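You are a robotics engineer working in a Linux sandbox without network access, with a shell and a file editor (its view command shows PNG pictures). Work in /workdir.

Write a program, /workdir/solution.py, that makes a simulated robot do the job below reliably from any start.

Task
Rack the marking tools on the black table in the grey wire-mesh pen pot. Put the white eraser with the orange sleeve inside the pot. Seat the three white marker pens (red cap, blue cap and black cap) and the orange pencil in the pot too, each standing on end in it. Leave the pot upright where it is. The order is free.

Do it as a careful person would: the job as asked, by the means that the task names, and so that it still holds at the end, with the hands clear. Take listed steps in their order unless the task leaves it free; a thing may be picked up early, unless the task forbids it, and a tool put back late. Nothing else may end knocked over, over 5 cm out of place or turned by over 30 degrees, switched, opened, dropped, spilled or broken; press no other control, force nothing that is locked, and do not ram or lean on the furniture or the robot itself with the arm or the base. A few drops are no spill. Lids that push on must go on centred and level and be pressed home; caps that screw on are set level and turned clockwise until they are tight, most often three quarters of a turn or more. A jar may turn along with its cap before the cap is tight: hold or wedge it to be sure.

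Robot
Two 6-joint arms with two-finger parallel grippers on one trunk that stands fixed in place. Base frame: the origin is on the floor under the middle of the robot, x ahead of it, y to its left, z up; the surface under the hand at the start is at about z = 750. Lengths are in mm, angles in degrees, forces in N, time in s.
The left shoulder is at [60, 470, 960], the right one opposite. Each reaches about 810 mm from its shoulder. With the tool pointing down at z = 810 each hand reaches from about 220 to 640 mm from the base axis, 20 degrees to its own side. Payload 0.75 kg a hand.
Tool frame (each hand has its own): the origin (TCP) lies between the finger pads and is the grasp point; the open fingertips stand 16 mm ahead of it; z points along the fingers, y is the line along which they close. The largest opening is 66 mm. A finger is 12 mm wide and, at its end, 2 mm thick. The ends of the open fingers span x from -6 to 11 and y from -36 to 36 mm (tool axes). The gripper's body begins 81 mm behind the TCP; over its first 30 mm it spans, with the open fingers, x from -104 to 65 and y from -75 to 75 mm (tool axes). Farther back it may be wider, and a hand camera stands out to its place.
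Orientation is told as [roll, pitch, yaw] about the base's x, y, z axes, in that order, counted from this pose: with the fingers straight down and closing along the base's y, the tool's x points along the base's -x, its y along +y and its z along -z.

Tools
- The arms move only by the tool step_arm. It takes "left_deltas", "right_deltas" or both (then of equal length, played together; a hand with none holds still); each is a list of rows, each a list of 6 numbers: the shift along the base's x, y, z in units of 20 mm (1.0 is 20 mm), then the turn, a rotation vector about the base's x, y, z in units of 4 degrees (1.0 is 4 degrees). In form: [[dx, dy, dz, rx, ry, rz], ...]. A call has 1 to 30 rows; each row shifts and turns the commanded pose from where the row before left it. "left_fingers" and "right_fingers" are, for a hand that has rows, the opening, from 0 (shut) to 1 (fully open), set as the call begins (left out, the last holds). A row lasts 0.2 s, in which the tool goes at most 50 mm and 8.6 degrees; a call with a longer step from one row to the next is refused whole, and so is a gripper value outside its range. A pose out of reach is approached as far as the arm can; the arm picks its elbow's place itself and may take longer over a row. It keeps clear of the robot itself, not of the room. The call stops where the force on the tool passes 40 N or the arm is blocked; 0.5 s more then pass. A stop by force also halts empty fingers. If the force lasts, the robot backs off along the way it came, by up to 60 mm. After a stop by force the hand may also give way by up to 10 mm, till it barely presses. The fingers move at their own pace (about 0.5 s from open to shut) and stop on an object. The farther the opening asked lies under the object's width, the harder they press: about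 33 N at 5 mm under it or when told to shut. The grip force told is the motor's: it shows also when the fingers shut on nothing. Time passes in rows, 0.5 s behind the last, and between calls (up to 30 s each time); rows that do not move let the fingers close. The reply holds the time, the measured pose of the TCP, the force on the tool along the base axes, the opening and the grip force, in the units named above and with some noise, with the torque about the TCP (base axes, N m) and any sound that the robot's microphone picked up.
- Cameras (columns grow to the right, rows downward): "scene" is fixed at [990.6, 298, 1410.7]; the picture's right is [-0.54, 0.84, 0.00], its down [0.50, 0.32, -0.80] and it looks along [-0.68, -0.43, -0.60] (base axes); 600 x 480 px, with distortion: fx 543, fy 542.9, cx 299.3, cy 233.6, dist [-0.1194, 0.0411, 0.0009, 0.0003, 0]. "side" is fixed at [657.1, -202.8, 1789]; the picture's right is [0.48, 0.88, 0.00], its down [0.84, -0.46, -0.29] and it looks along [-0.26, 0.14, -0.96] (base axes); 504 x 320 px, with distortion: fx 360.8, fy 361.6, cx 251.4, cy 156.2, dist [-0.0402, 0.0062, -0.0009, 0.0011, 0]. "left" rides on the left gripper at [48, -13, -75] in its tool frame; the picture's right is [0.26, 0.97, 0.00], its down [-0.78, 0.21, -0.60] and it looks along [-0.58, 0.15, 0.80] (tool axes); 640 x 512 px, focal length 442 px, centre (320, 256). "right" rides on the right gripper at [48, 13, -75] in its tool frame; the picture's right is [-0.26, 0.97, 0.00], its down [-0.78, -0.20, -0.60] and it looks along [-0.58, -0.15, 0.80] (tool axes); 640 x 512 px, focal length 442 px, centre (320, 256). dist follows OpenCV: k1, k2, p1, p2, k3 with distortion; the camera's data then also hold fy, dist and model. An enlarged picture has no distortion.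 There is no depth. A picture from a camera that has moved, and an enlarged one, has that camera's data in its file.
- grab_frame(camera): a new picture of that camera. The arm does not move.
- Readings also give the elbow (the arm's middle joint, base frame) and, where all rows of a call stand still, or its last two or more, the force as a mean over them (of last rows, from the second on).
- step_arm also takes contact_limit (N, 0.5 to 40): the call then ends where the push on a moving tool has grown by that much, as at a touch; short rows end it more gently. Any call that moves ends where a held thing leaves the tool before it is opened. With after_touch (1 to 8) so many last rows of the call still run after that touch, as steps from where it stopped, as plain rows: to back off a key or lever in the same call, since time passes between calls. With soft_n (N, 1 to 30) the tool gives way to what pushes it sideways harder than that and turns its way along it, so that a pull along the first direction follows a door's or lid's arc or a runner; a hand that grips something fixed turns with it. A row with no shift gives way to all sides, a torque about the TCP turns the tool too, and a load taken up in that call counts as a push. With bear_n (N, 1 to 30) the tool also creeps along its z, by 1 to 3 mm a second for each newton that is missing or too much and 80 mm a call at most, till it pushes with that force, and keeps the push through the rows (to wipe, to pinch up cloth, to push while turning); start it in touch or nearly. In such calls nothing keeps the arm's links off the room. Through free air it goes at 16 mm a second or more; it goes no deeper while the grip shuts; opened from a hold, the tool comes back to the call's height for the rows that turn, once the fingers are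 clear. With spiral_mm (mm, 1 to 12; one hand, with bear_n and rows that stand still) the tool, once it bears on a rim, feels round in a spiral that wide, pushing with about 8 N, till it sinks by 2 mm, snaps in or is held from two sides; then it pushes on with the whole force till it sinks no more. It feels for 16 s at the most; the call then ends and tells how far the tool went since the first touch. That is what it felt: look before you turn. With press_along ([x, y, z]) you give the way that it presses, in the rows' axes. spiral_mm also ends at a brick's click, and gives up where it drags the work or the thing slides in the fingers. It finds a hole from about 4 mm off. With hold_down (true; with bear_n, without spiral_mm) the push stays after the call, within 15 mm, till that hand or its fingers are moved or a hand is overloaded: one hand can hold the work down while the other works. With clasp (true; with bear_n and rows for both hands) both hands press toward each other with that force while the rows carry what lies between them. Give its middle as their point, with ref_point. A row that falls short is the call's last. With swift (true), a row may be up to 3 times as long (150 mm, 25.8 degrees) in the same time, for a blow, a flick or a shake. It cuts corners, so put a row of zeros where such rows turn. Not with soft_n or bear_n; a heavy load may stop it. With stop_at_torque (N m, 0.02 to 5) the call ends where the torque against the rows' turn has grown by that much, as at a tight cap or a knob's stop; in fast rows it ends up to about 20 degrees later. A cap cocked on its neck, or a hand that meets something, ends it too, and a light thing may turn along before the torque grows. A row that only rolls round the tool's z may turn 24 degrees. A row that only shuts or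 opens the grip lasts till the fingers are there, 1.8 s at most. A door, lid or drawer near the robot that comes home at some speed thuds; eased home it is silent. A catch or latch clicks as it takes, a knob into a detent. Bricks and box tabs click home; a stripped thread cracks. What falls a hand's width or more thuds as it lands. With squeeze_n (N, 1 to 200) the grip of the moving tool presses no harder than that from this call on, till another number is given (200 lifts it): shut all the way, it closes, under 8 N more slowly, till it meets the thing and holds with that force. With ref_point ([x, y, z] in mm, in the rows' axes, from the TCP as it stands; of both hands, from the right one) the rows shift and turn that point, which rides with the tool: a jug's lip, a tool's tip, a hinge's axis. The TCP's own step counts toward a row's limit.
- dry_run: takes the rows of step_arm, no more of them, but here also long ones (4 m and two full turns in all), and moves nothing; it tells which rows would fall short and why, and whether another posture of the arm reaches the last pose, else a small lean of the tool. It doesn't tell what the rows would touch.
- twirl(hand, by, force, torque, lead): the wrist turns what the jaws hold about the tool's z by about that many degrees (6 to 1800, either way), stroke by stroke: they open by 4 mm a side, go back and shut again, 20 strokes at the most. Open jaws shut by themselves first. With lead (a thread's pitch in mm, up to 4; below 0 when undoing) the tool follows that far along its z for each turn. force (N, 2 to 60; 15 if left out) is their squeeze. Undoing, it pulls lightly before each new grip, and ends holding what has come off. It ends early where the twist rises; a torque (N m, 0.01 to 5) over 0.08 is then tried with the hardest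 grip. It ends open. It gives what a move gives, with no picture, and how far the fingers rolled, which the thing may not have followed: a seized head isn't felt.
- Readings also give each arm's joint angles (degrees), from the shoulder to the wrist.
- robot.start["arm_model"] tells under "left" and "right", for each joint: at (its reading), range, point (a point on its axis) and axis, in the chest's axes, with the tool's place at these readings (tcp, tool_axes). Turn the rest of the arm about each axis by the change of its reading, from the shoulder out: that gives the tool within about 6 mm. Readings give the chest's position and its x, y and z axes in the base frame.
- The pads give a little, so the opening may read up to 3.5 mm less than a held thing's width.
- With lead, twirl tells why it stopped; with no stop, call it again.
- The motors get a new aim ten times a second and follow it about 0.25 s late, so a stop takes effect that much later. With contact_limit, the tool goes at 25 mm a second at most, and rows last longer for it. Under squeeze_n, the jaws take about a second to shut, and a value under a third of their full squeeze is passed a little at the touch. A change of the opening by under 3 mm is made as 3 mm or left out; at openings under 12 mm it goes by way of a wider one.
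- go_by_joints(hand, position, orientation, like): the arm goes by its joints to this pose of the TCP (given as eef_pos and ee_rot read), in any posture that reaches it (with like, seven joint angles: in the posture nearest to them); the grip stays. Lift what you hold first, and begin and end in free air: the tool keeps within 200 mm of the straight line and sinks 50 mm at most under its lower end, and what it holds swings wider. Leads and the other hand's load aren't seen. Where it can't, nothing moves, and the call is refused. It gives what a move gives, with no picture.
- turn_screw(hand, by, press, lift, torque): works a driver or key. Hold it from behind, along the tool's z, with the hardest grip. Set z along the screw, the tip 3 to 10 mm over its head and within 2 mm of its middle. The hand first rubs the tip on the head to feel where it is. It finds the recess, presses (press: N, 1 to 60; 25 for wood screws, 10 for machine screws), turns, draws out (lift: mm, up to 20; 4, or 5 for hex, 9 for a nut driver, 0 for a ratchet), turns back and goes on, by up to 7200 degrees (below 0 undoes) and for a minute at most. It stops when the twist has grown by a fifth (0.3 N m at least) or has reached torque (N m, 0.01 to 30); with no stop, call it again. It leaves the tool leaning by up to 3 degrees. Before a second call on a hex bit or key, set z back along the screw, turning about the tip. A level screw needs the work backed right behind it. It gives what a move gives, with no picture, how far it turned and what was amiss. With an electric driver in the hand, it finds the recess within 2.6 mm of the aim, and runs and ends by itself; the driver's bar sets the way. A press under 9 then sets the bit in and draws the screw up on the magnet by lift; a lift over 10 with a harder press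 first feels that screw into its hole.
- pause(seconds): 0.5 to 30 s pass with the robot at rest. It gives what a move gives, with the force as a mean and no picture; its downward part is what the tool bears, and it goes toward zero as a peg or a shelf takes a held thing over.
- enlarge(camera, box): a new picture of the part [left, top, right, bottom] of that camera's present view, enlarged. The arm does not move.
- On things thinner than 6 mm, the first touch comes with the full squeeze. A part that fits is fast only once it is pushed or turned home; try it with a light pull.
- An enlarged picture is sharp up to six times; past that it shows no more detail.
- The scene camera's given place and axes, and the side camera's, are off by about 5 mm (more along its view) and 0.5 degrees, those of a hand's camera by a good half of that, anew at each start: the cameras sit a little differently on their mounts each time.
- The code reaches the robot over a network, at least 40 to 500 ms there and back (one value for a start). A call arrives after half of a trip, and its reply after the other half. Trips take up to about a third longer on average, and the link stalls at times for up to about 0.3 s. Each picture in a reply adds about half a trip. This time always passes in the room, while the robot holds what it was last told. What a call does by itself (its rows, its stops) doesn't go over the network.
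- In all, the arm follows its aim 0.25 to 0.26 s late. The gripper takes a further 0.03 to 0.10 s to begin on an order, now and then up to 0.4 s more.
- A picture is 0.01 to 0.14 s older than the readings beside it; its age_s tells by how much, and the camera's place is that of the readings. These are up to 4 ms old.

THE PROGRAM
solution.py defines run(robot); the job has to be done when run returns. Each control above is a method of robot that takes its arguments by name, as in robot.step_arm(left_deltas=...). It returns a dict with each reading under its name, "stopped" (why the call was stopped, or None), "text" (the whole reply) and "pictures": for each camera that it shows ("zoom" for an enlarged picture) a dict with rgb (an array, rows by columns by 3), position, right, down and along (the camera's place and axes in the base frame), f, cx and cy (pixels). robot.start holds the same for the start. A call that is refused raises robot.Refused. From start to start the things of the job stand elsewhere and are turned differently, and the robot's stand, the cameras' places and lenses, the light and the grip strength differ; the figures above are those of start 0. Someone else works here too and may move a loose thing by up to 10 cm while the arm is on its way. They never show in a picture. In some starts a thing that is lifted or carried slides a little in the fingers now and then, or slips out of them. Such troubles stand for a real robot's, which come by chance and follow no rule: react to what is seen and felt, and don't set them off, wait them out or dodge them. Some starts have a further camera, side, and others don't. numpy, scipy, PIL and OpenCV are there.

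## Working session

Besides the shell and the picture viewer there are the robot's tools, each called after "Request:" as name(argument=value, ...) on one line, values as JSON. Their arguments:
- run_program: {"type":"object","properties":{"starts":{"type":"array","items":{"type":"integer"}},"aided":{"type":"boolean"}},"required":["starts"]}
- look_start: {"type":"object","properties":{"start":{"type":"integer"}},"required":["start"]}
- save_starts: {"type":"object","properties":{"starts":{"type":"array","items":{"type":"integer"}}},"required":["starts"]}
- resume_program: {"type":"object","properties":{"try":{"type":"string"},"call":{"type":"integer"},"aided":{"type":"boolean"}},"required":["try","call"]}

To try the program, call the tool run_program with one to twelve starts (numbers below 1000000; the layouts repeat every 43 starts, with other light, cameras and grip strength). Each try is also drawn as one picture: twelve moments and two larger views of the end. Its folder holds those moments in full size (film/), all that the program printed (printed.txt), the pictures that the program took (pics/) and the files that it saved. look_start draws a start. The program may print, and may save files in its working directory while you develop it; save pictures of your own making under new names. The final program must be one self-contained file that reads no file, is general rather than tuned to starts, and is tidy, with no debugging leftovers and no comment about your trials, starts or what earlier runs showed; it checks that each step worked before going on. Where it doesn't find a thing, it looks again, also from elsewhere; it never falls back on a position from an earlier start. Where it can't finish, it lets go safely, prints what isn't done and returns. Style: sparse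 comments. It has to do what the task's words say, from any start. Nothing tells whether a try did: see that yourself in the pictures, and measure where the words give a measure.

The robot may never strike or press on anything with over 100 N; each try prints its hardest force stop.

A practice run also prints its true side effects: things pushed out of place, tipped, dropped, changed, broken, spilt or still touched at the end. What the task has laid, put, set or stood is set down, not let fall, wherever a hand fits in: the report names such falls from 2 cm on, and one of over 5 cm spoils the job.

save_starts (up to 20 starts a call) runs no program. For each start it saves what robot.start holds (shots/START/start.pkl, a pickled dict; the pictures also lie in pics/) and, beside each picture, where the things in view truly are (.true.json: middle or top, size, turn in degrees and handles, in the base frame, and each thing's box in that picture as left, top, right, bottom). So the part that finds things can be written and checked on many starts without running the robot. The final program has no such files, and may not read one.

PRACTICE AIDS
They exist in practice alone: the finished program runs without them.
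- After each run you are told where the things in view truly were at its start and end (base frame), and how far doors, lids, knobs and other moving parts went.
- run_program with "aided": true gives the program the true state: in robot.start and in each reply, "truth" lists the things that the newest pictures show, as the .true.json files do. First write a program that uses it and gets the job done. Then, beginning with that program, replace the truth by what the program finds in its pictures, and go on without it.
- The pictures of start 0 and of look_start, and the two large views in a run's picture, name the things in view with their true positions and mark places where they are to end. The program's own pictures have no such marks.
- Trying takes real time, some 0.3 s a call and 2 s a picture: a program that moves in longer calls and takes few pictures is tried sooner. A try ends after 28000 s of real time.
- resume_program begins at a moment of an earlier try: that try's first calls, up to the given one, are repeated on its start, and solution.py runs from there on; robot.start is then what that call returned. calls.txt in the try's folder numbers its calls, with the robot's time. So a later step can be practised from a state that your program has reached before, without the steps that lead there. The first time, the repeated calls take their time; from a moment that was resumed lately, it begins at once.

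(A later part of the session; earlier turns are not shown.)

```bash
cd /workdir/dev && cat j_job.py z_debug.py build.sh brief.sh load.py
```

```text
# ---------------------------------------------------------------- the job

ORDER = ["eraser", "red marker", "blue marker", "black marker", "pencil"]
ATTEMPTS = 12


def differs(a, b, shift, degrees):
    d = a.minus(b)
    return norm(d[:3]) > shift or norm(d[3:]) > rad(degrees)


class Job:
    def __init__(self, robot):
        self.robot, self.belief = robot, Belief()
        self.arms = Arms(robot, self.belief)
        self.eyes = Eyes(robot, self.belief, self.arms)
        self.racked, self.unseen = self.eyes.racked, set()
        self.calibrated, self.exit, self.goal = set(), {}, {}
        self.failed = {name: [] for name in TOOLS}
        self.relays, self.attempts = dict.fromkeys(TOOLS, 0), dict.fromkeys(TOOLS, 0)

    def held(self, hand):
        return next((name for name, holder in self.belief.holder.items() if holder == hand), None)

    def planner(self, name):
        return Planner(self.belief, name, self.racked, self.eyes.bare, self.eyes.clear)

    def travel(self, hand, goal, opening=None):
        if goal is None:
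            raise Setback(f"the {hand} arm can't get there")
        name = self.held(hand)
        carried = placed(SHAPES[name].balls, self.belief.own_pose(name)) if name else None
        for slowness in (1, 1.5, 2.5, 4):
            lift = route(self.belief, hand, goal, Room(self.belief, [name]), carried)
            stopped = self.arms.swing(hand, goal, lift, slowness, opening)
            if not stopped:
                return
            if "force" not in stopped:
                break
        raise Setback(f"the {hand} arm stopped: {stopped}")

    def park(self, *hands):
        for hand in hands:
            if np.abs(self.belief.q[hand] - PARKED[hand]).max() > rad(6):
                self.travel(hand, PARKED[hand])

    def look(self, hand, hunt=None):
        return self.eyes.observe(self.eyes.view(hand), hunt=hunt)

    def use(self, hand):
        """Clears the other arm away; the first time, looks from several sides to learn how this one truly stands."""
        belief = self.belief
        self.park(*(other for other in HANDS if other != hand))
        if hand in self.calibrated or "pot" not in belief.base:
            return
        handy = SHOULDER[hand] + vec(330, -200 * SIDE[hand], 0)
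        near = sorted((name for name in belief.base if name not in self.racked), key=lambda name: norm(belief.pose(name).p - handy))
        target = np.mean([belief.pose(name).p for name in near[:2] + ["pot"]], 0)
        outward = heading(target - SHOULDER[hand])
        for turn, tilt, distance, rolled in ((0, 10, 380, False), (60, 20, 300, False), (-60, 20, 300, False),
                                             (-50, 40, 330, True), (50, 40, 330, True)):
            q = viewpoint(belief, hand, target, outward + rad(turn), rad(tilt), distance, rolled)
            if q is not None:
                self.travel(hand, q)
                self.look(hand)
        self.calibrated.add(hand)

    def missing(self):
        return [name for name in SHAPES if name not in self.belief.base]

    def survey(self):
        self.park(*HANDS)
        view = self.eyes.view("scene")
        if self.belief.base:
            self.eyes.observe(view)
        if self.missing():
            self.eyes.discover(view, self.missing())
        self.eyes.map_table(view)

    def find(self, name):
        """Looks for a thing with the fixed cameras, then closer up, then with the hands' cameras."""
        belief, eyes = self.belief, self.eyes
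        self.survey()
        spots = [vec(x, y, TABLE) for y in (0, 230, -230, 440, -440) for x in (330, 520, 700)]
        for camera in sorted(eyes.fixed, reverse=True):
            for spot in spots:
                view = name not in belief.base and eyes.view(camera, spot, 190)
                if view:
                    eyes.discover(view, self.missing(), spot, 130, 2)
        for spot in sorted(spots, key=lambda spot: spot[1] < 0):
            if name not in belief.base:
                hand = "left" if spot[1] >= 0 else "right"
                self.use(hand)
                self.travel(hand, viewpoint(belief, hand, spot, heading(spot - SHOULDER[hand]), rad(10), 380), FULL_OPENING)
                eyes.discover(eyes.view(hand), self.missing(), spot, 220, 4)
        if name not in belief.base:
            eyes.ruled_out[name].clear()
            self.attempts[name if name != "pot" else "eraser"] += ATTEMPTS // 3
            raise Setback(f"the {name} can't be found")

    def approach(self, name):
        """Chooses a hand and a grasp, and makes sure from above where the thing is."""
        belief = self.belief
        for _ in range(3):
            planned = belief.pose(name)
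            hand, grasp = self.planner(name).grasp(HANDS, self.failed[name], self.relays[name])
            self.use(hand)
            azimuth = heading(-grasp.tool(planned).R[:, 0])
            for turn, distance in ((0, 240), (60, 320)):
                self.travel(hand, viewpoint(belief, hand, belief.pose(name).p, azimuth + rad(turn), rad(10), distance), FULL_OPENING)
                if name in self.look(hand, name):
                    break
            else:
                self.eyes.ruled_out[name].append(belief.pose(name).p)
                belief.drop(name)
                raise Setback(f"the {name} isn't where it was")
            if not differs(belief.pose(name), planned, 7, 6):
                return hand, grasp
        raise Setback(f"the {name} keeps moving")

    def pick(self, hand, grasp):
        belief, arms, name = self.belief, self.arms, grasp.name
        planned = belief.pose(name)

        def tool(height):
            return grasp.tool(belief.pose(name)).moved(height * UP)

        self.travel(hand, belief.joints(hand, tool(60)), grasp.opening)
        self.exit[hand] = tool(60)
        self.failed[name].append(tool(0))
        for height, within in ((60, 6), (18, 2.5)):
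            arms.go(hand, tool(height), within)
            if name not in self.look(hand) or differs(belief.pose(name), planned, 10, 10):
                raise Setback(f"the {name} isn't where it was")
        arms.go(hand, tool(10), 2.0, pace=5)
        arms.line(hand, tool(0 if on_end(planned) else -4), 3)
        if belief.tool(hand).p[2] > tool(5.5).p[2]:
            raise Setback(f"the fingers don't get down beside the {name}")
        if not -5 < arms.grip(hand, 0) - grasp.width < 5:
            arms.grip(hand, max(grasp.opening, arms.opening[hand] + 8))
            raise Setback(f"the fingers missed the {name}")
        belief.put(name, squared(name, grasp.grip), HELD, hand)
        self.goal[name] = grasp.goal
        arms.go(hand, belief.tool(hand).moved(20 * UP), 20, pace=5)
        self.leave(hand)
        self.failed[name].pop()

    def leave(self, hand):
        """Goes back up the way the hand came down."""
        if hand in self.exit:
            self.arms.go(hand, self.exit.pop(hand), 15, pace=8)

    def inspect(self, hand, name):
        """Looks at the held thing and its surroundings from all cameras."""
        belief = self.belief
        if self.arms.opening[hand] < 0.45 * grip_width(name, belief.own_pose(name)):
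            raise Setback(f"the {name} has slipped out")
        about = belief.pose(name).p
        if norm((about - belief.pose("pot").p)[:2]) < 100:
            about = (about + belief.pose("pot").p + 50 * UP) / 2
        return self.eyes.check_grip(self.eyes.views(hand, about, 140), name)

    def deliver(self, hand, name):
        """Takes a held thing to the pot, or to a place on the table from which it is better taken."""
        belief = self.belief
        self.inspect(hand, name)
        for _ in range(4):
            planner, grip = self.planner(name), belief.own_pose(name)
            placing = planner.placing(hand, grip, self.goal[name])
            if placing.cost > 10 + self.attempts[name] and self.goal[name] != "lay":
                self.goal[name] = "lay"
                continue
            if placing.pose is None:
                raise Setback(f"there is no place for the {name}")
            top = 60 if placing.goal != "pot" else 120 if name == "eraser" else 150
            self.travel(hand, belief.joints(hand, placing.tool(grip, top)))
            self.inspect(hand, name)
            shift = (belief.pose("pot").p - planner.room.pot) * (1, 1, 0) * (placing.goal == "pot")
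            if norm(shift) < 6 and norm(foot_of(name, belief.own_pose(name))[0] - foot_of(name, grip)[0]) < 8:
                placing.pose = placing.pose.moved(shift)
                return self.lower(hand, name, placing, top)
        raise Setback(f"the {name} doesn't keep still in the fingers")

    def lower(self, hand, name, placing, top):
        belief, arms = self.belief, self.arms

        def tool(height):
            return placing.tool(belief.own_pose(name), height)

        self.exit[hand] = tool(top)
        for height in [h for h in (top - 8, 112, 80, 45, 12) if h < top - 5]:
            watched = (foot_of(name, belief.own_pose(name))[0], PINCH)
            if arms.go(hand, tool(height), 2.0, watched, 8) > 7:
                raise Setback(f"something is in the way of the {name}")
            if height in (112, 45) and placing.goal == "pot":
                belief.loosen(name, HELD / 9)
                if name not in self.look(hand):
                    self.inspect(hand, name)
        arms.go(hand, tool(-1.5), 20, pace=3)
        pose = belief.pose(name)
        arms.grip(hand, max(grip_width(name, belief.own_pose(name)) + (5 if name == "eraser" else 8), 15))
        if placing.goal == "pot":
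            belief.put(name, pose, LOOSE)
            belief.loosen("pot", on_table("pot", 1.5, 0))
            self.racked.append(name)
        else:
            self.eyes.lay(name, pose, 4)
            self.relays[name] += placing.goal == "lay"
        arms.go(hand, belief.tool(hand).moved(placing.way * 25), 20, pace=4)
        self.leave(hand)
        if placing.goal == "pot":
            self.review(hand)

    def review(self, hand):
        """Looks into the pot and notes how everything in it stands."""
        belief, eyes = self.belief, self.eyes
        self.unseen = set(self.racked)
        for turn in (0, 70):
            middle = belief.pose("pot").p + 70 * UP
            self.travel(hand, viewpoint(belief, hand, middle, heading(middle - SHOULDER[hand]) + rad(turn), rad(15), 260), FULL_OPENING)
            views = eyes.views(hand, middle, 100)
            for view in views:
                eyes.observe(view, ["pot"])
            self.unseen -= {name for name in self.racked
                            if name in self.unseen and eyes.check_racked(views, name, name == self.racked[-1])}
            if self.racked[-1] not in self.unseen:
                return
        belief.drop(self.racked.pop())

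    def recover(self):
        """Brings the hands back into free air and notes what has been lost."""
        belief = self.belief
        for hand in HANDS:
            self.arms.rest(hand)
            name = self.held(hand)
            lost = name and self.arms.opening[hand] < 0.45 * grip_width(name, belief.own_pose(name))
            if lost:
                belief.put(name, belief.pose(name), LOOSE)
            self.leave(hand)
            if lost and norm((belief.pose(name).p - belief.pose("pot").p)[:2]) < 90:
                self.racked.append(name)
                self.review(hand)
            elif lost:
                belief.drop(name)

    def advance(self, name):
        """One pick and one placing that bring a thing nearer to the pot."""
        for needed in ("pot", name):
            if needed not in self.belief.base:
                self.find(needed)
        if not self.belief.holder[name]:
            self.pick(*self.approach(name))
        self.deliver(self.belief.holder[name], name)

    def run(self):
        for hand in HANDS:
            self.arms.jump(hand, PARKED[hand])
        self.survey()
        if "side" in self.eyes.fixed:
            self.eyes.observe(self.eyes.view("side"), [name for name in TOOLS if name in self.belief.base])
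        while True:
            name = next((name for name in ORDER if name not in self.racked and self.attempts[name] < ATTEMPTS), None)
            if name is None:
                break
            self.attempts[name] += 1
            try:
                self.advance(name)
            except Setback as trouble:
                print(trouble)
                self.recover()
        self.park(*HANDS)
        print("not racked:", [name for name in TOOLS if name not in self.racked], "unseen", self.unseen)


def run(robot):
    Job(robot).run()


import pickle, copy, time, traceback
np.set_printoptions(precision=1, suppress=True, linewidth=220, legacy='1.25')
KIND = {'pot': 'pen pot', 'eraser': 'eraser', 'pencil': 'orange pencil'}
class Spy:
    def __init__(s, robot):
        s.robot, s.start, s.Refused = robot, robot.start, robot.Refused
        s.n, s.t, s.truth, s.pic, s.log, s.npic = 0, 0, robot.start.get('truth', []), None, [], 0
    def __getattr__(s, name):
        def call(**k):
            o = getattr(s.robot, name)(**k); s.n += 1; s.t = o.get('t', s.t); s.truth = o.get('truth', s.truth)
            if o.get('pictures'):
                (c, p), = list(o['pictures'].items())[:1]; s.npic += 1; s.pic = (s.n, c, {a: b for a, b in p.items() if a != 'rgb'})
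            if o.get('stopped'): print(f'[{s.n}] STOP', o['stopped'])
            extra = [l for l in o['text'].split('\n') if any(w in l.lower() for w in ('sound', 'thud', 'click', 'heard', 'slid', 'left the'))]
            if extra: print(f'[{s.n}] TEXT', extra)
            if 'left_eef_pos' in o: s.last = o
            return o
        return call
def true_of(spy, name, pose):
    c = [t for t in spy.truth if t['name'] == KIND.get(name, 'marker pen')]
    mid = pose.p + (49 * UP if name == 'pot' else 0)
    return min(c, key=lambda t: norm(t['centre'] - mid)) if c else None
def tell(spy, belief, name, P=None):
    P = P or belief.pose(name); t = true_of(spy, name, P)
    if t is None: return f'{name[:3]}@{P.p.round()}' + (f' lean {math.degrees(math.acos(min(1, abs(P.R[2, 0])))):.0f}' if abs(P.R[2, 0]) > .1 else '')
    e = P.p + (49 * UP if name == 'pot' else 0) - t['centre']
    s = f'{name[:3]}{e}'
    if name != 'pot' and (t.get('tilt') or abs(P.R[2, 0]) > .1):
        a = P.R[:, 0] * np.sign(P.R[2, 0]); s += f' az{math.degrees(heading(a)):.0f} el{math.degrees(math.asin(min(1, a[2]))):.0f} (T yaw{t.get("yaw"):.0f} tilt{t.get("tilt")} z{t.get("foot_top_z")[0]:.0f})'
    return s
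def plain(o):
    if isinstance(o, Pose): return ('pose', o.p.copy(), o.R.copy())
    if isinstance(o, dict): return {k: plain(v) for k, v in o.items()}
    return copy.deepcopy(o)
def run(robot):
    spy = Spy(robot); job = Job(spy); B = job.belief; G = globals()
    def hook(obj, name, after=None, before=None):
        f = obj[name] if isinstance(obj, dict) else getattr(obj, name)
        def g(*a, **k):
            if before: before(*a, **k)
            r = f(*a, **k)
            if after: after(r, *a, **k)
            return r
        if isinstance(obj, dict): obj[name] = g
        else: setattr(obj, name, g)
    def snap(r, camera, *a, **k):
        if r is not None:
            r.call = spy.pic[0]
            spy.log.append(dict(pic=spy.pic, npic=spy.npic, camera=camera, belief=plain({k: getattr(B, k) for k in ('x', 'P', 'base', 'holder', 'q', 'mount')}),
                                opening=dict(job.arms.opening), truth=spy.truth, racked=list(job.racked), facing=dict(job.eyes.facing)))
    hook(job.eyes, 'view', snap)
    def seen(r, view, *a, **k):
        print(f'[{view.call}] t={spy.t:.0f} {view.camera}:', '; '.join(tell(spy, B, n) + f' m{Trace(view, n, B.pose(n)).match():.2f}' for n in sorted(r)))
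    hook(job.eyes, 'observe', seen); hook(job.eyes, 'discover', seen)
    def pursued(r, views, name, guesses, *a, **k):
        print(f'[{views[0].call}] pursue n={len(guesses)} score {r[0]:.2f}', tell(spy, B, name, r[1]), 'moved', (r[1].p - guesses[0].p), f'{math.degrees(norm(turn_between(r[1].R[:, 0], guesses[0].R[:, 0]))):.0f}deg',
              ' '.join(f'{v.camera[:2]}:{Trace(v, name, r[1]).match():.2f}/{Trace(v, name, r[1]).in_sight():.1f}' for v in views))
    hook(G, 'pursue', pursued)
    hook(job.arms, 'go', lambda r, hand, goal, *a, **k: print(f'[{spy.n}] go {goal.p.round()} miss {r:.1f} off {B.tool(hand).p - goal.p} w {job.arms.opening[hand]} F {spy.last.get(hand + "_ft_force")}'))
    hook(job.arms, 'grip', lambda r, hand, w: print(f'[{spy.n}] grip {w:.0f} -> {r} tool {B.tool(hand).p} lowest {placed(finger_points(r), B.tool(hand))[:, 2].min():.1f}'))
    hook(job, 'travel', lambda r, hand, goal, *a, **k: print(f'[{spy.n}] travel {hand} {np.degrees(goal).round()} err {np.degrees(np.abs(B.q[hand] - goal)).max():.1f}'))
    hook(job, 'advance', before=lambda name, *a: print('=====', name))
    hook(job, 'recover', before=lambda: print('!!!!! RECOVER', spy.n))
    def grasped(r, self, *a):
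        hand, g = r; T = g.tool(B.pose(g.name))
        print(f'plan {hand} cost {self.cost:.1f} {g.goal} slant {math.degrees(slant_of(g.name, g.grip)):.0f} tool {T.p.round()} az {math.degrees(heading(-T.R[:, 0])):.0f} cpu {time.process_time() - t0:.0f}')
    hook(Planner, 'grasp', grasped)
    def lowering(hand, name, P, top):
        f, t = ends(name, P.pose); o = B.pose('pot').p + 4 * UP if P.goal == 'pot' else 0
        print(f'lower {P.goal} cost {P.cost:.1f} foot {f - o} top {t - o} az {math.degrees(heading(P.tool(B.own_pose(name)).R[:, 2])):.0f}')
    hook(job, 'lower', before=lowering)
    def reviewed(r, hand):
        tp = true_of(spy, 'pot', B.pose('pot'))
        for t in spy.truth if tp else ():
            d = np.array(t['centre'], float) - tp['centre']
            if norm(d[:2]) < 60: print('   TRUE', t['name'], d if t is not tp else t['centre'], 'yaw', t['yaw'], 'tilt', t['tilt'], t['foot_top_z'])
    hook(job, 'review', reviewed)
    hook(job.eyes, 'lay', lambda r, name, pose, *a: print('lay', name, pose.p))
    if 'extra' in G: extra(job, spy, hook)
    t0 = time.process_time()
    try: job.run()
    except Exception: print(traceback.format_exc())
    print('cpu', round(time.process_time() - t0), 'calls', spy.n, 'pictures', len(spy.log), 'attempts', job.attempts)
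    for h in HANDS: k = B.x[B.slot[h]]; print(h, np.degrees(k[:6]), k[6:9], k[15:18], 'sd', np.sqrt(np.diag(B.P))[B.slot[h]][15:18])
    for c in job.eyes.fixed: k = B.x[B.slot[c]]; print(c, k[:3], np.degrees(k[3:]))
    pickle.dump(spy.log, open('log.pkl', 'wb'))
#!/bin/bash
cd /workdir/dev; cat [a-k]_*.py > ../solution.py
if [ "$1" != final ]; then cat z_debug.py "$@" >> ../solution.py; fi
python3 -m py_compile ../solution.py && wc -l ../solution.py
#!/bin/bash
# brief.sh run : key events only
grep -vE '^\[[0-9]+\] (t=|go |travel|pursue)|^lay |^   TRUE|^(left|right|scene|side) ' /workdir/runs/$1/printed.txt | cut -c1-${2:-150}
import glob as _g
for _f in sorted(_g.glob('/workdir/dev/[a-k]_*.py'))+['/workdir/dev/dv.py']: exec(compile(open(_f).read(),_f,'exec'))
cv2.setNumThreads(1)
```

```bash
cd /workdir/dev && ./brief.sh 010_start0 | head -120; ls /workdir/runs/010_start0
```

```text
===== eraser
plan right cost 3.0 lay slant 43 tool [ 587. -151.  770.] az 112 cpu 13
the eraser isn't where it was
!!!!! RECOVER 24
===== eraser
plan right cost 3.0 lay slant -54 tool [ 584. -151.  768.] az -71 cpu 15
the eraser isn't where it was
!!!!! RECOVER 32
===== eraser
the eraser can't be found
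!!!!! RECOVER 107
===== eraser
plan right cost 5.2 stand slant 55 tool [ 584. -152.  768.] az 101 cpu 36
[122] grip 0 -> 20.9 tool [ 586.4 -150.3  768.2] lowest 750.5
lower stand cost 1.8 foot [ 570. -240.  750.] top [ 570. -240.  812.] az 45
[145] grip 27 -> 27.8 tool [ 559.3 -246.   807.6] lowest 795.6
===== eraser
plan right cost 1.1 pot slant -8 tool [ 570. -239.  819.] az -45 cpu 41
[158] grip 0 -> 10.6 tool [ 566.  -237.   817.8] lowest 800.8
lower pot cost 1.2 foot [4.5 7.8 0.5] top [ 4.5  7.8 62.5] az 58
[186] grip 18 -> 17.4 tool [ 500.8 -121.6  821.4] lowest 804.2
===== red marker
plan left cost 1.6 pot slant 58 tool [492. 193. 768.] az -84 cpu 47
[203] grip 0 -> 15.6 tool [496.4 189.9 769.3] lowest 751.5
lower pot cost 1.4 foot [-12.5  20.    0.6] top [-12.5  20.  135.6] az -30
[231] grip 27 -> 26.5 tool [ 475.6 -101.3  877.4] lowest 866.0
===== blue marker
plan right cost 0.6 pot slant 50 tool [341.   2. 767.] az -14 cpu 58
[254] grip 0 -> 19.1 tool [343.4   7.1 768.6] lowest 751.1
[260] STOP stopped in row 6 (right hand): the held thing left the tool; the commanded pose is now the measured one
[260] TEXT ['stopped in row 6 (right hand): the held thing left the tool; the commanded pose is now the measured one']
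the right arm stopped: stopped in row 6 (right hand): the held thing left the tool; the commanded pose is now the measured one
!!!!! RECOVER 260
===== blue marker
plan right cost 0.9 pot slant 58 tool [319.   9. 768.] az -12 cpu 63
[280] grip 0 -> 17.8 tool [321.4  11.1 773.2] lowest 755.2
lower pot cost 0.6 foot [ 20.  -12.5   0.7] top [ 20.  -12.5 135.7] az 75
something is in the way of the blue marker
!!!!! RECOVER 296
===== blue marker
lower pot cost 0.6 foot [22.5 -7.5  0.7] top [ 22.5  -7.5 135.7] az 75
something is in the way of the blue marker
!!!!! RECOVER 314
===== blue marker
lower pot cost 0.5 foot [22.5 -7.5  0.7] top [ 22.5  -7.5 135.7] az 75
[345] grip 26 -> 26.6 tool [ 519.7 -145.8  876.7] lowest 865.2
===== black marker
plan right cost 0.7 lay slant -90 tool [ 497. -414.  766.] az 18 cpu 76
[368] grip 0 -> 15.5 tool [ 495.5 -418.   765.7] lowest 749.5
lower lay cost 0.5 foot [ 575.2 -377.3  759. ] top [ 444.8 -342.7  759. ] az -15
[385] grip 26 -> 26.4 tool [ 512.8 -361.2  766. ] lowest 749.7
===== black marker
plan right cost 0.3 pot slant 50 tool [ 451. -343.  767.] az -16 cpu 78
[398] grip 0 -> 15.5 tool [ 451.4 -342.3  768.5] lowest 751.1
lower pot cost 0.0 foot [  0.  -22.5   0.7] top [  0.  -22.5 135.7] az -0
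something is in the way of the black marker
!!!!! RECOVER 411
===== black marker
lower pot cost 0.0 foot [  0.  -22.5   0.7] top [  0.  -22.5 135.7] az -0
something is in the way of the black marker
!!!!! RECOVER 426
===== black marker
lower pot cost 0.0 foot [-15.  -15.    0.7] top [-15.  -15.  135.7] az -0
something is in the way of the black marker
!!!!! RECOVER 441
===== black marker
lower pot cost 0.1 foot [-10.  -20.    0.7] top [-10.  -20.  135.7] az -15
something is in the way of the black marker
!!!!! RECOVER 459
===== black marker
lower pot cost 0.0 foot [  0.  -20.    0.7] top [  0.  -20.  135.7] az -0
something is in the way of the black marker
!!!!! RECOVER 478
===== black marker
lower pot cost 0.0 foot [ -2.5 -22.5   0.2] top [ -2.5 -22.5 135.2] az -0
something is in the way of the black marker
!!!!! RECOVER 492
===== black marker
lower pot cost 0.1 foot [-10.  -20.    0.2] top [-10.  -20.  135.2] az -15
something is in the way of the black marker
!!!!! RECOVER 517
===== black marker
lower pot cost 0.0 foot [-10.  -20.    0.3] top [-10.  -20.  135.3] az -0
something is in the way of the black marker
!!!!! RECOVER 533
===== black marker
lower pot cost 0.0 foot [ -5.  -20.    0.3] top [ -5.  -20.  135.3] az -0
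[560] grip 26 -> 26.5 tool [ 487.4 -156.4  895.3] lowest 882.7
===== pencil
plan right cost 1.1 pot slant 66 tool [ 313. -112.  768.] az 20 cpu 101
[582] grip 0 -> 6.5 tool [ 313.  -109.1  768.7] lowest 750.7
lower pot cost 0.4 foot [-15.   -2.5   0.5] top [-32.8  -2.5 127.2] az -29
something is in the way of the pencil
!!!!! RECOVER 595
===== pencil
lower pot cost 0.4 foot [-15.   -2.5   0.5] top [-32.8  -2.5 127.3] az -29
something is in the way of the pencil
!!!!! RECOVER 611
===== pencil
lower pot cost 0.4 foot [-15.   -2.5   0.5] top [-32.8  -2.5 127.3] az -29
something is in the way of the pencil
!!!!! RECOVER 623
===== pencil
lower pot cost 0.4 foot [-15.   -2.5   0.5] top [-32.8  -2.5 127.3] az -29
something is in the way of the pencil
!!!!! RECOVER 635
===== pencil
lower pot cost 0.4 foot [-15.   -2.5   0.5] top [-32.8  -2.5 127.3] az -29
something is in the way of the pencil
!!!!! RECOVER 647
===== pencil
lower pot cost 0.4 foot [-15.   -2.5   0.5] top [-32.8  -2.5 127.3] az -29
something is in the way of the pencil
!!!!! RECOVER 670
===== pencil
lower pot cost 0.4 foot [-15.   -2.5   0.5] top [-32.8  -2.5 127.3] az -29
something is in the way of the pencil
!!!!! RECOVER 682
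===== pencil
lower pot cost 0.4 foot [-15.   -2.5   0.5] top [-32.8  -2.5 127.3] az -29
calls.txt
film
film.png
log.pkl
pics
printed.txt
solution.py
```

```bash
cd /workdir/runs/010_start0 && grep -n '' printed.txt | sed -n '1,400p' | grep -E 'go |travel|lower|grip|=====|way' | cut -c1-170 | sed -n '1,170p'
```

```text
9:===== eraser
11:[5] travel right [ 34. -13. 115.   0.  68.   0.] err 0.2
13:[7] travel right [  8.  14. 101.  21.  62. -93.] err 0.5
15:[10] travel right [ 60.  15. 100. -23.  63.  97.] err 0.5
17:[13] travel right [ 60.   7. 106. -45.  62. -83.] err 0.2
19:[17] travel right [  8.   6. 107.  43.  61.  87.] err 0.3
21:[20] travel right [ 17.  45.  60.  25.  67. -81.] err 0.2
23:[22] travel right [  19.   55.   59.   52.   61. -110.] err 0.4
24:[23] go [ 583. -150.  830.] miss 1.2 off [0.2 1.  1. ] w 38.0 F [-14.6, -5.1, 4.8]
28:[27] go [ 583. -150.  830.] miss 1.9 off [-1.5  0.2 -1.6] w 38.0 F [-3.1, -0.8, 3.8]
29:===== eraser
31:[29] travel right [42. 33. 67. -7. 70. 41.] err 0.4
33:[31] travel right [46. 36. 56. -9. 80. 59.] err 0.4
37:===== eraser
38:[35] travel right [ -8. -26. 111.   0.  95.  -8.] err 0.6
66:[62] travel left [-49.  15.  81.   0.  74.  -0.] err 0.3
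68:[64] travel left [-69.  43.  52.  23.  81. -86.] err 0.6
70:[67] travel left [-31.  42.  54. -17.  80.  76.] err 0.2
72:[70] travel left [ -32.   32.   66.  -36.   69. -107.] err 0.3
74:[74] travel left [-69.  33.  65.  43.  70.  96.] err 0.6
76:[77] travel left [-61.   1. 101.   3.  68.  -6.] err 0.1
78:[79] travel left [-47.  23.  69.   3.  77.  -6.] err 0.5
80:[81] travel left [-37.  31.  69.   3.  54.  -6.] err 0.4
82:[83] travel left [-43. -34. 132.   3.  71.  -6.] err 0.5
84:[85] travel left [-29.  -3. 106.   3.  67.  -6.] err 0.4
86:[87] travel left [-21.  29.  59.   3.  80.  -6.] err 0.3
88:[89] travel left [-10. -63. 124.   4. 107.  -8.] err 2.3
90:[91] travel left [ -5. -14. 117.   3.  67.  -6.] err 0.2
92:[93] travel left [-4. 20. 75.  3. 75. -6.] err 0.1
94:[95] travel left [  8. -26. 111.   0.  95.   8.] err 0.5
95:[96] travel right [ 43. -35. 133.  -1.  70.   3.] err 0.5
97:[98] travel right [ 28.  -4. 106.  -1.  65.   2.] err 0.3
99:[100] travel right [21. 29. 60. -1. 78.  2.] err 0.3
101:[102] travel right [ 10. -63. 125.  -1. 106.   5.] err 2.5
103:[104] travel right [  4. -15. 118.  -1.  65.   2.] err 0.3
105:[106] travel right [ 3. 19. 76. -1. 73.  2.] err 0.4
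109:===== eraser
110:[110] travel right [ -8. -26. 111.   0.  95.  -8.] err 0.3
115:[112] travel right [ 16.  54.  44.  25.  79. -87.] err 0.5
117:[114] travel right [ 21.  61.  40.  35.  74. -88.] err 0.4
118:[115] go [ 586. -151.  828.] miss 1.5 off [-1.1 -0.2 -1.5] w 38.0 F [4.6, 0.8, 4.3]
120:[118] go [ 586. -151.  786.] miss 1.6 off [ 0.  -0.3 -2.6] w 38.0 F [-21.0, -9.0, 2.9]
122:[120] go [ 586. -151.  778.] miss 1.3 off [ 0.3 -0.4  2.1] w 38.0 F [5.2, 1.5, 4.3]
123:[122] grip 0 -> 20.9 tool [ 586.4 -150.3  768.2] lowest 750.5
124:[123] go [ 586. -150.  788.] miss 5.6 off [-2.3 -1.8 -7.9] w 20.9 F [23.9, 10.3, -10.9]
125:[124] go [ 586. -151.  828.] miss 0.7 off [-0.6  0.3 -0.2] w 20.9 F [32.5, 11.1, -5.6]
130:[129] travel right [ 16.  27. 109. 104.  22.  58.] err 0.3
135:lower stand cost 1.8 foot [ 570. -240.  750.] top [ 570. -240.  812.] az 45
136:[136] go [ 561. -248.  859.] miss 1.7 off [-0.9 -0.6 -1.5] w 20.8 F [-9.5, -1.8, 1.3]
137:[140] go [ 561. -248.  852.] miss 2.5 off [1.  1.6 1.7] w 20.8 F [6.7, -0.3, -8.6]
138:[143] go [ 561. -248.  819.] miss 1.7 off [-0.8 -1.  -1.4] w 20.8 F [4.8, 2.0, -0.9]
139:[144] go [ 561. -248.  805.] miss 2.3 off [-0.4  1.2  3.1] w 20.8 F [-10.8, -3.9, 7.4]
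140:[145] grip 27 -> 27.8 tool [ 559.3 -246.   807.6] lowest 795.6
142:[146] go [ 559. -246.  833.] miss 3.0 off [-2.1  0.6 -3.1] w 27.8 F [9.7, 2.2, -10.8]
143:[147] go [ 561. -248.  867.] miss 1.2 off [-0.8  0.9 -0.2] w 27.8 F [0.4, 0.9, -8.8]
144:===== eraser
146:[149] travel right [ 36.  38.  60. -11.  77.  85.] err 0.4
148:[151] travel right [28. 44. 58. -9. 74. 74.] err 0.3
149:[152] go [ 567. -237.  879.] miss 1.1 off [ 0.6  0.4 -1.4] w 27.8 F [-20.5, -8.9, -1.4]
151:[154] go [ 567. -237.  837.] miss 2.2 off [ 1.  -1.3  2.3] w 27.8 F [2.3, 0.8, 4.8]
153:[156] go [ 567. -237.  829.] miss 0.5 off [ 0.4  0.2 -0.1] w 27.8 F [2.2, 1.2, 4.8]
154:[158] grip 0 -> 10.6 tool [ 566.  -237.   817.8] lowest 800.8
155:[159] go [ 566. -237.  838.] miss 2.9 off [-0.9  0.3 -4.5] w 10.6 F [2.2, 1.3, -8.4]
156:[160] go [ 567. -237.  879.] miss 0.8 off [ 0.1 -0.7 -0.1] w 10.6 F [1.1, 0.2, -8.6]
161:[164] travel right [ 37.  34.  62.   3.  73. -22.] err 0.4
166:lower pot cost 1.2 foot [4.5 7.8 0.5] top [ 4.5  7.8 62.5] az 58
167:[169] go [ 493. -136.  935.] miss 1.6 off [-1.   0.2 -1.6] w 10.4 F [13.9, 11.9, -0.7]
169:[174] go [ 493. -136.  935.] miss 2.2 off [-1.6 -0.3 -0.3] w 10.4 F [-4.2, -1.8, -7.4]
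171:[179] go [ 496. -132.  903.] miss 2.5 off [1.8 0.3 2.2] w 10.4 F [2.8, 3.2, -5.7]
172:[182] go [ 498. -127.  868.] miss 0.9 off [ 0.1  0.9 -0.2] w 10.4 F [-17.0, -12.6, -1.1]
174:[184] go [ 501. -123.  835.] miss 1.6 off [-0.1  1.3  1.2] w 10.4 F [0.9, -0.4, 5.5]
175:[185] go [ 502. -121.  822.] miss 0.6 off [-0.4 -0.2  0.8] w 10.4 F [2.8, 0.6, 6.4]
176:[186] grip 18 -> 17.4 tool [ 500.8 -121.6  821.4] lowest 804.2
177:[187] go [ 499. -125.  846.] miss 3.3 off [-1.1 -1.2 -4.7] w 17.4 F [4.1, 3.6, -7.1]
178:[188] go [ 493. -137.  943.] miss 1.7 off [-0.5  1.6 -0.7] w 17.4 F [0.9, 1.3, -8.4]
179:[189] travel right [39. 12. 95. -1. 56.  3.] err 0.7
187:===== red marker
189:[193] travel right [ -8. -26. 111.   0.  95.  -8.] err 0.7
190:[194] travel left [-29.  29.  81.  -6.  64.  54.] err 0.3
192:[196] travel left [-23.  33.  94. -39.  43.  84.] err 0.1
193:[197] go [492. 193. 828.] miss 2.2 off [-2.   0.1 -1.4] w 34.0 F [4.3, -3.2, 4.5]
195:[199] go [492. 193. 786.] miss 1.4 off [ 0.9 -0.8  1. ] w 34.0 F [-3.7, 1.8, 5.1]
197:[201] go [492. 193. 778.] miss 1.3 off [ 0.4 -1.1 -0.6] w 34.0 F [-12.3, 4.9, 6.6]
198:[203] grip 0 -> 15.6 tool [496.4 189.9 769.3] lowest 751.5
199:[204] go [496. 190. 789.] miss 3.8 off [-2.5  1.2 -4. ] w 15.6 F [12.6, -6.4, -10.0]
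200:[205] go [492. 193. 828.] miss 1.3 off [-1.2 -0.6 -0.4] w 15.6 F [3.7, -1.1, -9.8]
205:[210] travel left [-62.  45.  44.  41.  44. 127.] err 0.6
210:lower pot cost 1.4 foot [-12.5  20.    0.6] top [-12.5  20.  135.6] az -30
211:[216] go [ 477. -101. 1018.] miss 1.7 off [ 0.4  1.  -0.7] w 15.5 F [1.7, -4.2, -6.7]
212:[217] go [ 477. -101.  988.] miss 1.9 off [-0.5  0.2  2.9] w 15.5 F [2.7, -5.8, 6.6]
214:[220] go [ 477. -101.  956.] miss 1.6 off [-0.   0.2 -2.4] w 15.5 F [-9.2, 19.6, 1.1]
215:[221] go [ 477. -101.  921.] miss 1.1 off [0.6 0.6 1.1] w 15.5 F [1.9, -3.9, 5.7]
221:[229] go [ 477. -101.  889.] miss 1.3 off [-0.5  0.1  0.2] w 15.5 F [3.5, -6.5, -8.7]
222:[230] go [ 477. -101.  876.] miss 1.9 off [-1.2  0.2  2.4] w 15.5 F [-2.4, 7.3, 5.3]
223:[231] grip 27 -> 26.5 tool [ 475.6 -101.3  877.4] lowest 866.0
224:[232] go [ 476. -101.  902.] miss 1.2 off [-0.3 -0.2 -1.8] w 26.5 F [8.6, -15.2, -6.3]
225:[233] go [ 477. -101. 1026.] miss 2.9 off [-0.5  0.9 -4.4] w 26.5 F [-0.8, 2.1, -8.5]
226:[235] travel left [-55.  34.  70.   3.  45.  -6.] err 0.9
237:===== blue marker
239:[240] travel left [  8. -26. 111.   0.  95.   8.] err 0.5
240:[242] travel right [ 65.  41.  60. -11.  75.  83.] err 1.6
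242:[244] travel right [ 74.  47.  70. -45.  65. 109.] err 1.0
243:[245] go [341.   2. 827.] miss 1.6 off [-0.9 -0.7 -1.8] w 33.8 F [5.1, 16.8, -3.5]
245:[250] go [341.   2. 785.] miss 6.2 off [0.5 5.3 5.2] w 33.8 F [0.8, -1.4, -6.5]
247:[252] go [341.   2. 777.] miss 1.9 off [-1.6  0.9 -0.3] w 33.8 F [0.8, 4.0, 5.1]
248:[254] grip 0 -> 19.1 tool [343.4   7.1 768.6] lowest 751.1
249:[255] go [343.   7. 789.] miss 5.9 off [-0.7 -2.8 -8.4] w 19.1 F [3.2, 12.2, -9.1]
250:[256] go [341.   2. 827.] miss 2.3 off [-0.8 -2.  -0.5] w 19.1 F [5.5, 20.6, -7.7]
259:===== blue marker
260:[264] travel right [ -8. -26. 111.   0.  95.  -8.] err 2.7
265:[267] travel right [ 68.  40.  62. -11.  74.  83.] err 1.4
267:[269] travel right [ 74.  45.  71. -36.  63. 103.] err 1.8
268:[270] go [320.   9. 828.] miss 2.0 off [ 0.1 -1.7 -1.5] w 34.0 F [-4.9, -19.2, 2.3]
270:[273] go [320.   9. 786.] miss 0.8 off [-0.2  0.6  0.7] w 34.0 F [-4.0, -18.5, 4.2]
272:[278] go [320.   9. 778.] miss 2.3 off [-0.8 -1.   3.4] w 34.0 F [1.8, 6.7, -1.4]
273:[280] grip 0 -> 17.8 tool [321.4  11.1 773.2] lowest 755.2
274:[281] go [321.  11. 793.] miss 4.0 off [-0.1 -0.9  6.5] w 17.8 F [2.9, 13.1, -8.0]
275:[282] go [320.   9. 828.] miss 5.3 off [1.1 0.7 8.4] w 17.8 F [3.1, 5.6, -7.9]
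280:[287] travel right [22. 18. 89. 61. 48. 96.] err 4.0
285:lower pot cost 0.6 foot [ 20.  -12.5   0.7] top [ 20.  -12.5 135.7] az 75
286:[292] go [ 514. -149. 1019.] miss 1.0 off [ 0.2 -0.8  0.8] w 17.8 F [0.5, 0.9, 5.3]
287:[296] go [ 514. -149.  989.] miss 10.7 off [ 1.9  5.1 11.5] w 16.7 F [17.1, 5.5, -2.8]
288:something is in the way of the blue marker
290:[299] go [ 514. -149. 1027.] miss 6.0 off [2.2 0.9 9.3] w 16.7 F [0.6, 2.2, -8.5]
291:===== blue marker
296:[303] travel right [23. 19. 88. 60. 48. 98.] err 1.3
301:lower pot cost 0.6 foot [22.5 -7.5  0.7] top [ 22.5  -7.5 135.7] az 75
302:[308] go [ 517. -143. 1019.] miss 2.0 off [1.  0.4 1.3] w 16.7 F [-0.1, 1.3, 5.1]
303:[312] go [ 517. -143.  989.] miss 5.7 off [ 3.4 -3.  -1.5] w 16.7 F [11.2, 4.5, -0.5]
305:[314] go [ 516. -143.  957.] miss 9.5 off [ 2.6 -2.  13.4] w 16.7 F [0.4, -0.8, 5.0]
306:something is in the way of the blue marker
308:[317] go [ 517. -143. 1027.] miss 6.8 off [ 3.1 -0.8  9.8] w 16.7 F [1.6, 0.2, -7.6]
309:===== blue marker
314:[321] travel right [23. 19. 88. 60. 47. 97.] err 0.6
319:lower pot cost 0.5 foot [22.5 -7.5  0.7] top [ 22.5  -7.5 135.7] az 75
320:[328] go [ 517. -143. 1019.] miss 4.8 off [ 3.9 -2.   2.8] w 16.6 F [-15.9, -5.6, -2.9]
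321:[332] go [ 517. -143.  989.] miss 4.2 off [2.8 0.4 4.7] w 16.6 F [1.6, 2.2, 4.4]
323:[337] go [ 517. -143.  957.] miss 5.4 off [4.7 0.1 2. ] w 16.6 F [3.1, 1.8, 4.7]
324:[339] go [ 517. -143.  922.] miss 1.1 off [-0.4 -0.6  0.6] w 16.6 F [-13.0, -4.1, 2.2]
326:[343] go [ 516. -143.  889.] miss 1.9 off [1.  0.7 1.3] w 16.6 F [-12.9, -4.7, 3.5]
327:[344] go [ 516. -143.  875.] miss 4.2 off [ 3.1 -2.5  1.1] w 16.6 F [0.6, 0.0, 5.6]
328:[345] grip 26 -> 26.6 tool [ 519.7 -145.8  876.7] lowest 865.2
329:[346] go [ 520. -146.  902.] miss 6.8 off [ 1.7 -1.2 10.8] w 26.6 F [1.4, 0.9, -9.3]
330:[347] go [ 517. -143. 1027.] miss 6.5 off [ 3.1 -0.2  9.4] w 26.6 F [1.8, 0.6, -8.3]
331:[349] travel right [40. 12. 95. -1. 56.  3.] err 2.4
345:===== black marker
347:[353] travel right [  4.   3. 121.   3.  44. -14.] err 2.5
349:[355] travel right [ 8. 27. 98. -1. 52. -8.] err 2.5
350:[356] go [ 497. -415.  826.] miss 4.3 off [2.7 1.  5.2] w 33.6 F [2.9, -1.6, 5.0]
352:[361] go [ 497. -415.  784.] miss 0.6 off [ 0.4 -0.3 -0.2] w 33.6 F [13.9, 1.0, -7.9]
354:[366] go [ 497. -415.  776.] miss 6.1 off [-5.5 -1.7  1.2] w 33.6 F [1.8, -0.2, 5.0]
355:[368] grip 0 -> 15.5 tool [ 495.5 -418.   765.7] lowest 749.5
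356:[369] go [ 495. -418.  786.] miss 7.0 off [ 1.4  2.9 10.3] w 15.4 F [-0.6, -0.3, -10.1]
357:[370] go [ 497. -415.  826.] miss 6.9 off [ 1.7  1.  11.1] w 15.4 F [0.2, -1.1, -9.6]
362:[374] travel right [14. 32. 90. -1. 56. 31.] err 1.4
367:lower lay cost 0.5 foot [ 575.2 -377.3  759. ] top [ 444.8 -342.7  759. ] az -15
368:[379] go [ 516. -362.  818.] miss 0.5 off [ 0.1 -0.1  0.7] w 15.4 F [-1.0, -1.9, 4.0]
369:[381] go [ 516. -362.  811.] miss 1.2 off [ 0.9 -0.1  0.4] w 15.4 F [-14.4, -4.3, 3.3]
370:[383] go [ 516. -362.  778.] miss 0.4 off [ 0.2  0.1 -0.2] w 15.4 F [-5.9, -2.0, 3.5]
371:[384] go [ 516. -362.  765.] miss 3.0 off [-2.6  1.1  1.4] w 15.4 F [0.4, 0.0, 5.0]
372:[385] grip 26 -> 26.4 tool [ 512.8 -361.2  766. ] lowest 749.7
374:[386] go [ 513. -361.  791.] miss 7.5 off [ 3.1  0.7 11.3] w 26.4 F [3.2, 1.6, -8.5]
375:[387] go [ 516. -362.  826.] miss 7.6 off [ 3.1 -0.3 11.4] w 26.4 F [3.9, 0.3, -7.7]
376:===== black marker
378:[388] travel right [ 23.  10. 111.  -9.  49.  45.] err 1.4
380:[390] travel right [ 33.  17. 130. -83.  26. 124.] err 2.7
381:[391] go [ 450. -343.  827.] miss 1.9 off [-0.   1.2  2.3] w 34.0 F [-7.2, -5.8, 5.5]
383:[394] go [ 450. -343.  785.] miss 1.9 off [0.6 1.1 2.2] w 34.0 F [-4.1, -3.6, 6.7]
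385:[396] go [ 450. -343.  777.] miss 1.6 off [-0.3 -0.9  2.1] w 34.0 F [-6.1, -6.0, 7.0]
386:[398] grip 0 -> 15.5 tool [ 451.4 -342.3  768.5] lowest 751.1
```

```bash
cd /workdir/runs/010_start0 && head -30 calls.txt | cut -c1-300; ls /workdir/runs; ls /workdir/dev /workdir/dev/old
```

```text
1 2.4 s go_by_joints
2 4.4 s go_by_joints
3 4.7 s grab_frame
4 17.2 s grab_frame
5 21.7 s step_arm
6 22.1 s grab_frame
7 27.1 s step_arm
8 27.4 s grab_frame
9 34.7 s step_arm
10 36.0 s step_arm
11 36.3 s grab_frame
12 43.4 s step_arm
13 47.9 s step_arm
14 48.2 s grab_frame
15 55.5 s step_arm
16 62.4 s step_arm
17 64.8 s step_arm
18 65.2 s grab_frame
19 72.5 s step_arm
20 76.9 s step_arm
21 77.2 s grab_frame
22 81.6 s step_arm
23 83.0 s step_arm
24 83.3 s grab_frame
25 85.2 s step_arm
26 86.9 s step_arm
27 88.1 s step_arm
28 95.1 s step_arm
29 96.6 s step_arm
30 97.0 s grab_frame
003_start0
004_start0
005_start0
006_start22
006_start27
007_start22
008_start0
008_start22
009_start19
010_start0
010_start19
/workdir/dev:
a_geom.py
b_view.py
brief.sh
build.sh
c_model.py
cal.pkl
d_search.py
dv.py
e_kin.py
f_belief.py
g_arm.py
h_eyes.py
i_plan.py
j_job.py
kin.py
load.py
meas.py
meas2.py
mont.py
old
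p1.py
p2.py
p3.py
p4.py
p5.py
probe_lib.py
t1.py
t10.py
t11.py
t12.py
t13.py
t14.py
t15.py
t16.py
t17.py
t18.py
t19.py
t2.py
t20.py
t21.py
t3.py
t4.py
t5.py
t6.py
t7.py
t8.py
t9.py
x1.py
z_debug.py

/workdir/dev/old:
a_geom.py
b_view.py
c_model.py
d_search.py
dv.py
j_job_v1.py
v1
```

```bash
cd /workdir/runs/010_start0 && sed -n 1,36p printed.txt | cut -c1-220; ls pics | head -40; cat /workdir/dev/dv.py /workdir/dev/mont.py
```

```text
lay eraser [ 583.8 -128.8  756. ]
lay pencil [359.8 -94.6 753.6]
lay red marker [500.1 137.1 759. ]
lay blue marker [400.4 -12.5 759. ]
lay black marker [ 479.1 -421.9  759. ]
lay pot [ 501.1 -125.5  750. ]
[3] t=4 scene: bla[-1.9 -2.6  0. ] m0.67; blu[ 0.3 -4.4  0. ] m0.85; era[-1.4 -3.4 -0. ] m0.78; pen[ 1.7 -2.   0.6] m0.95; pot[ 0.6 -1.9 -0. ] m0.68; red[ 1.  -2.7 -0. ] m0.92
[4] t=4 side: bla[0.9 2.4 0. ] m0.77; blu[ 0.7 -2.9 -0. ] m0.85; era[-0.5 -0.6  0. ] m0.70; pen[ 2.  -0.5  0.6] m0.78; red[ 0.7 -1.5 -0. ] m0.94
===== eraser
plan right cost 3.0 lay slant 43 tool [ 587. -151.  770.] az 112 cpu 13
[5] travel right [ 34. -13. 115.   0.  68.   0.] err 0.2
[6] t=22 right: bla[-9.7  4.2  0. ] m0.78; era[-8.8  1.5  0.1] m0.64; pen[-7.1  3.   0.6] m0.82; pot[-7.7  1.7 -0.2] m0.46
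[7] travel right [  8.  14. 101.  21.  62. -93.] err 0.5
[8] t=27 right: blu[-5.6 -0.5  0.1] m0.77; era[-5.8  0.4  0.1] m0.80; pen[-5.   1.5  0.6] m0.92; pot[-5.7  0.6 -0.2] m0.56; red[-4.5  1.  -0. ] m0.61
[10] travel right [ 60.  15. 100. -23.  63.  97.] err 0.5
[11] t=36 right: bla[-7.1  2.6  0. ] m0.63; pot[-5.4  1.  -0.2] m0.28
[13] travel right [ 60.   7. 106. -45.  62. -83.] err 0.2
[14] t=48 right: era[-4.9 -0.1  0.1] m0.66; pen[-4.1  0.3  0.6] m0.88; pot[-4.7 -0.3 -0.2] m0.54
[17] travel right [  8.   6. 107.  43.  61.  87.] err 0.3
[18] t=65 right: bla[-5.   1.7  0. ] m0.78; pen[-3.9  0.1  0.6] m0.88
[20] travel right [ 17.  45.  60.  25.  67. -81.] err 0.2
[21] t=77 right: era[-4.3  0.   0.1] m0.76; pot[-4.3 -0.2 -0.2] m0.37; red[-3.8 -0.  -0. ] m0.81
[22] travel right [  19.   55.   59.   52.   61. -110.] err 0.4
[23] go [ 583. -150.  830.] miss 1.2 off [0.2 1.  1. ] w 38.0 F [-14.6, -5.1, 4.8]
[24] t=83 right: 
the eraser isn't where it was
!!!!! RECOVER 24
[27] go [ 583. -150.  830.] miss 1.9 off [-1.5  0.2 -1.6] w 38.0 F [-3.1, -0.8, 3.8]
===== eraser
plan right cost 3.0 lay slant -54 tool [ 584. -151.  768.] az -71 cpu 15
[29] travel right [42. 33. 67. -7. 70. 41.] err 0.4
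[30] t=97 right: pot[-4.3 -0.2 -0.2] m0.43
[31] travel right [46. 36. 56. -9. 80. 59.] err 0.4
[32] t=99 right: pot[-4.3 -0.2 -0.2] m0.37
the eraser isn't where it was
!!!!! RECOVER 32
000_left.json
000_left.png
000_right.json
000_right.png
000_scene.json
000_scene.png
000_side.json
000_side.png
003_scene.json
003_scene.png
004_side.json
004_side.png
007_right.json
007_right.png
010_right.json
010_right.png
014_right.json
014_right.png
018_right.json
018_right.png
024_right.json
024_right.png
028_right.json
028_right.png
032_right.json
032_right.png
040_right.json
040_right.png
042_right.json
042_right.png
048_scene.json
048_scene.png
049_zoom.json
049_zoom.png
050_zoom.json
050_zoom.png
051_zoom.json
051_zoom.png
052_zoom.json
052_zoom.png
import pickle, json, glob, os, sys, time
np.set_printoptions(precision=1, suppress=True, linewidth=200)
def truth_things(tr, view=None):
    out=[]
    for t in tr:
        n={'pen pot':'pot','eraser':'eraser','orange pencil':'pencil','marker pen':'marker'}.get(t['name'])
        if n: out.append((n,t))
    return out
def start_truth(i):
    s=pickle.load(open(f'/workdir/shots/{i}/start.pkl','rb'))
    v=View(s['pictures']['scene'],'scene'); res={}
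    for n,t in truth_things(json.load(open(f'/workdir/shots/{i}/pics/000_scene.true.json'))['things']):
        x,y,_=t['centre']; yaw=rad(t['yaw'])
        if n=='marker':
            P=lying('red marker',x,y,yaw); P=P.moved(P.R[:,1]*-0.0)
            c=np.median(sample(v.rgb,v.pixels(P([[a,b,0] for a in range(30,60,4) for b in (-3,0,3)]))),0)
            res.setdefault('m',[]).append((c,P))
        else: res[n]=lying(n,x,y,yaw)
    m=res.pop('m'); m.sort(key=lambda a:a[0][0]-a[0][2])
    for n,(c,P) in zip(['blue marker','black marker','red marker'],m): res[n]=P
    return s,res
def draw(view, items, gain=1.0):
    im=np.clip(view.rgb[...,::-1]*gain,0,255).astype(np.uint8).copy()
    im[view.clear<0.5]=im[view.clear<0.5]//2+np.array([40,0,0],np.uint8)
    for it in items:
        name,pose=it[:2]; col=it[2] if len(it)>2 else (0,255,0)
        t=Trace(view,name,pose)
        for u in t.uv[t.weight>0]:
            if np.all(np.abs(u)<3000): cv2.circle(im,(int(round(u[0]*4)),int(round(u[1]*4))),4,col,-1,cv2.LINE_AA,2)
    return im
from mont import mont
def tool_pose(o,h): return Pose(o[h+'_eef_pos'], Rotation.from_euler('xyz',o[h+'_ee_rot'],degrees=True).as_matrix()@DOWN)
def deg6(d): return np.r_[d[:3],np.degrees(d[3:])]
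import sys, glob, cv2, numpy as np, os
def mont(files, out='/tmp/a.jpg', cols=3, w=600, h=480):
    ims=[]
    for f in files:
        i=cv2.imread(f) if isinstance(f,str) else f
        i=cv2.resize(i,(w,h),interpolation=cv2.INTER_AREA)
        if isinstance(f,str): cv2.putText(i,os.path.basename(f)[:-4],(4,16),0,0.55,(0,255,255),1)
        ims.append(i)
    while len(ims)%cols: ims.append(np.zeros((h,w,3),np.uint8))
    cv2.imwrite(out,np.vstack([np.hstack(ims[j:j+cols]) for j in range(0,len(ims),cols)]),[1,90])
if __name__=='__main__':
    mont(sys.argv[3:],cols=int(sys.argv[1]),w=int(sys.argv[2]),h=int(int(sys.argv[2])*0.8))
```

```bash
cd /workdir/runs/010_start0/pics && python3 /workdir/dev/mont.py 2 640 028_right.png 032_right.png 040_right.png 042_right.png
```

```text
(no output)
```

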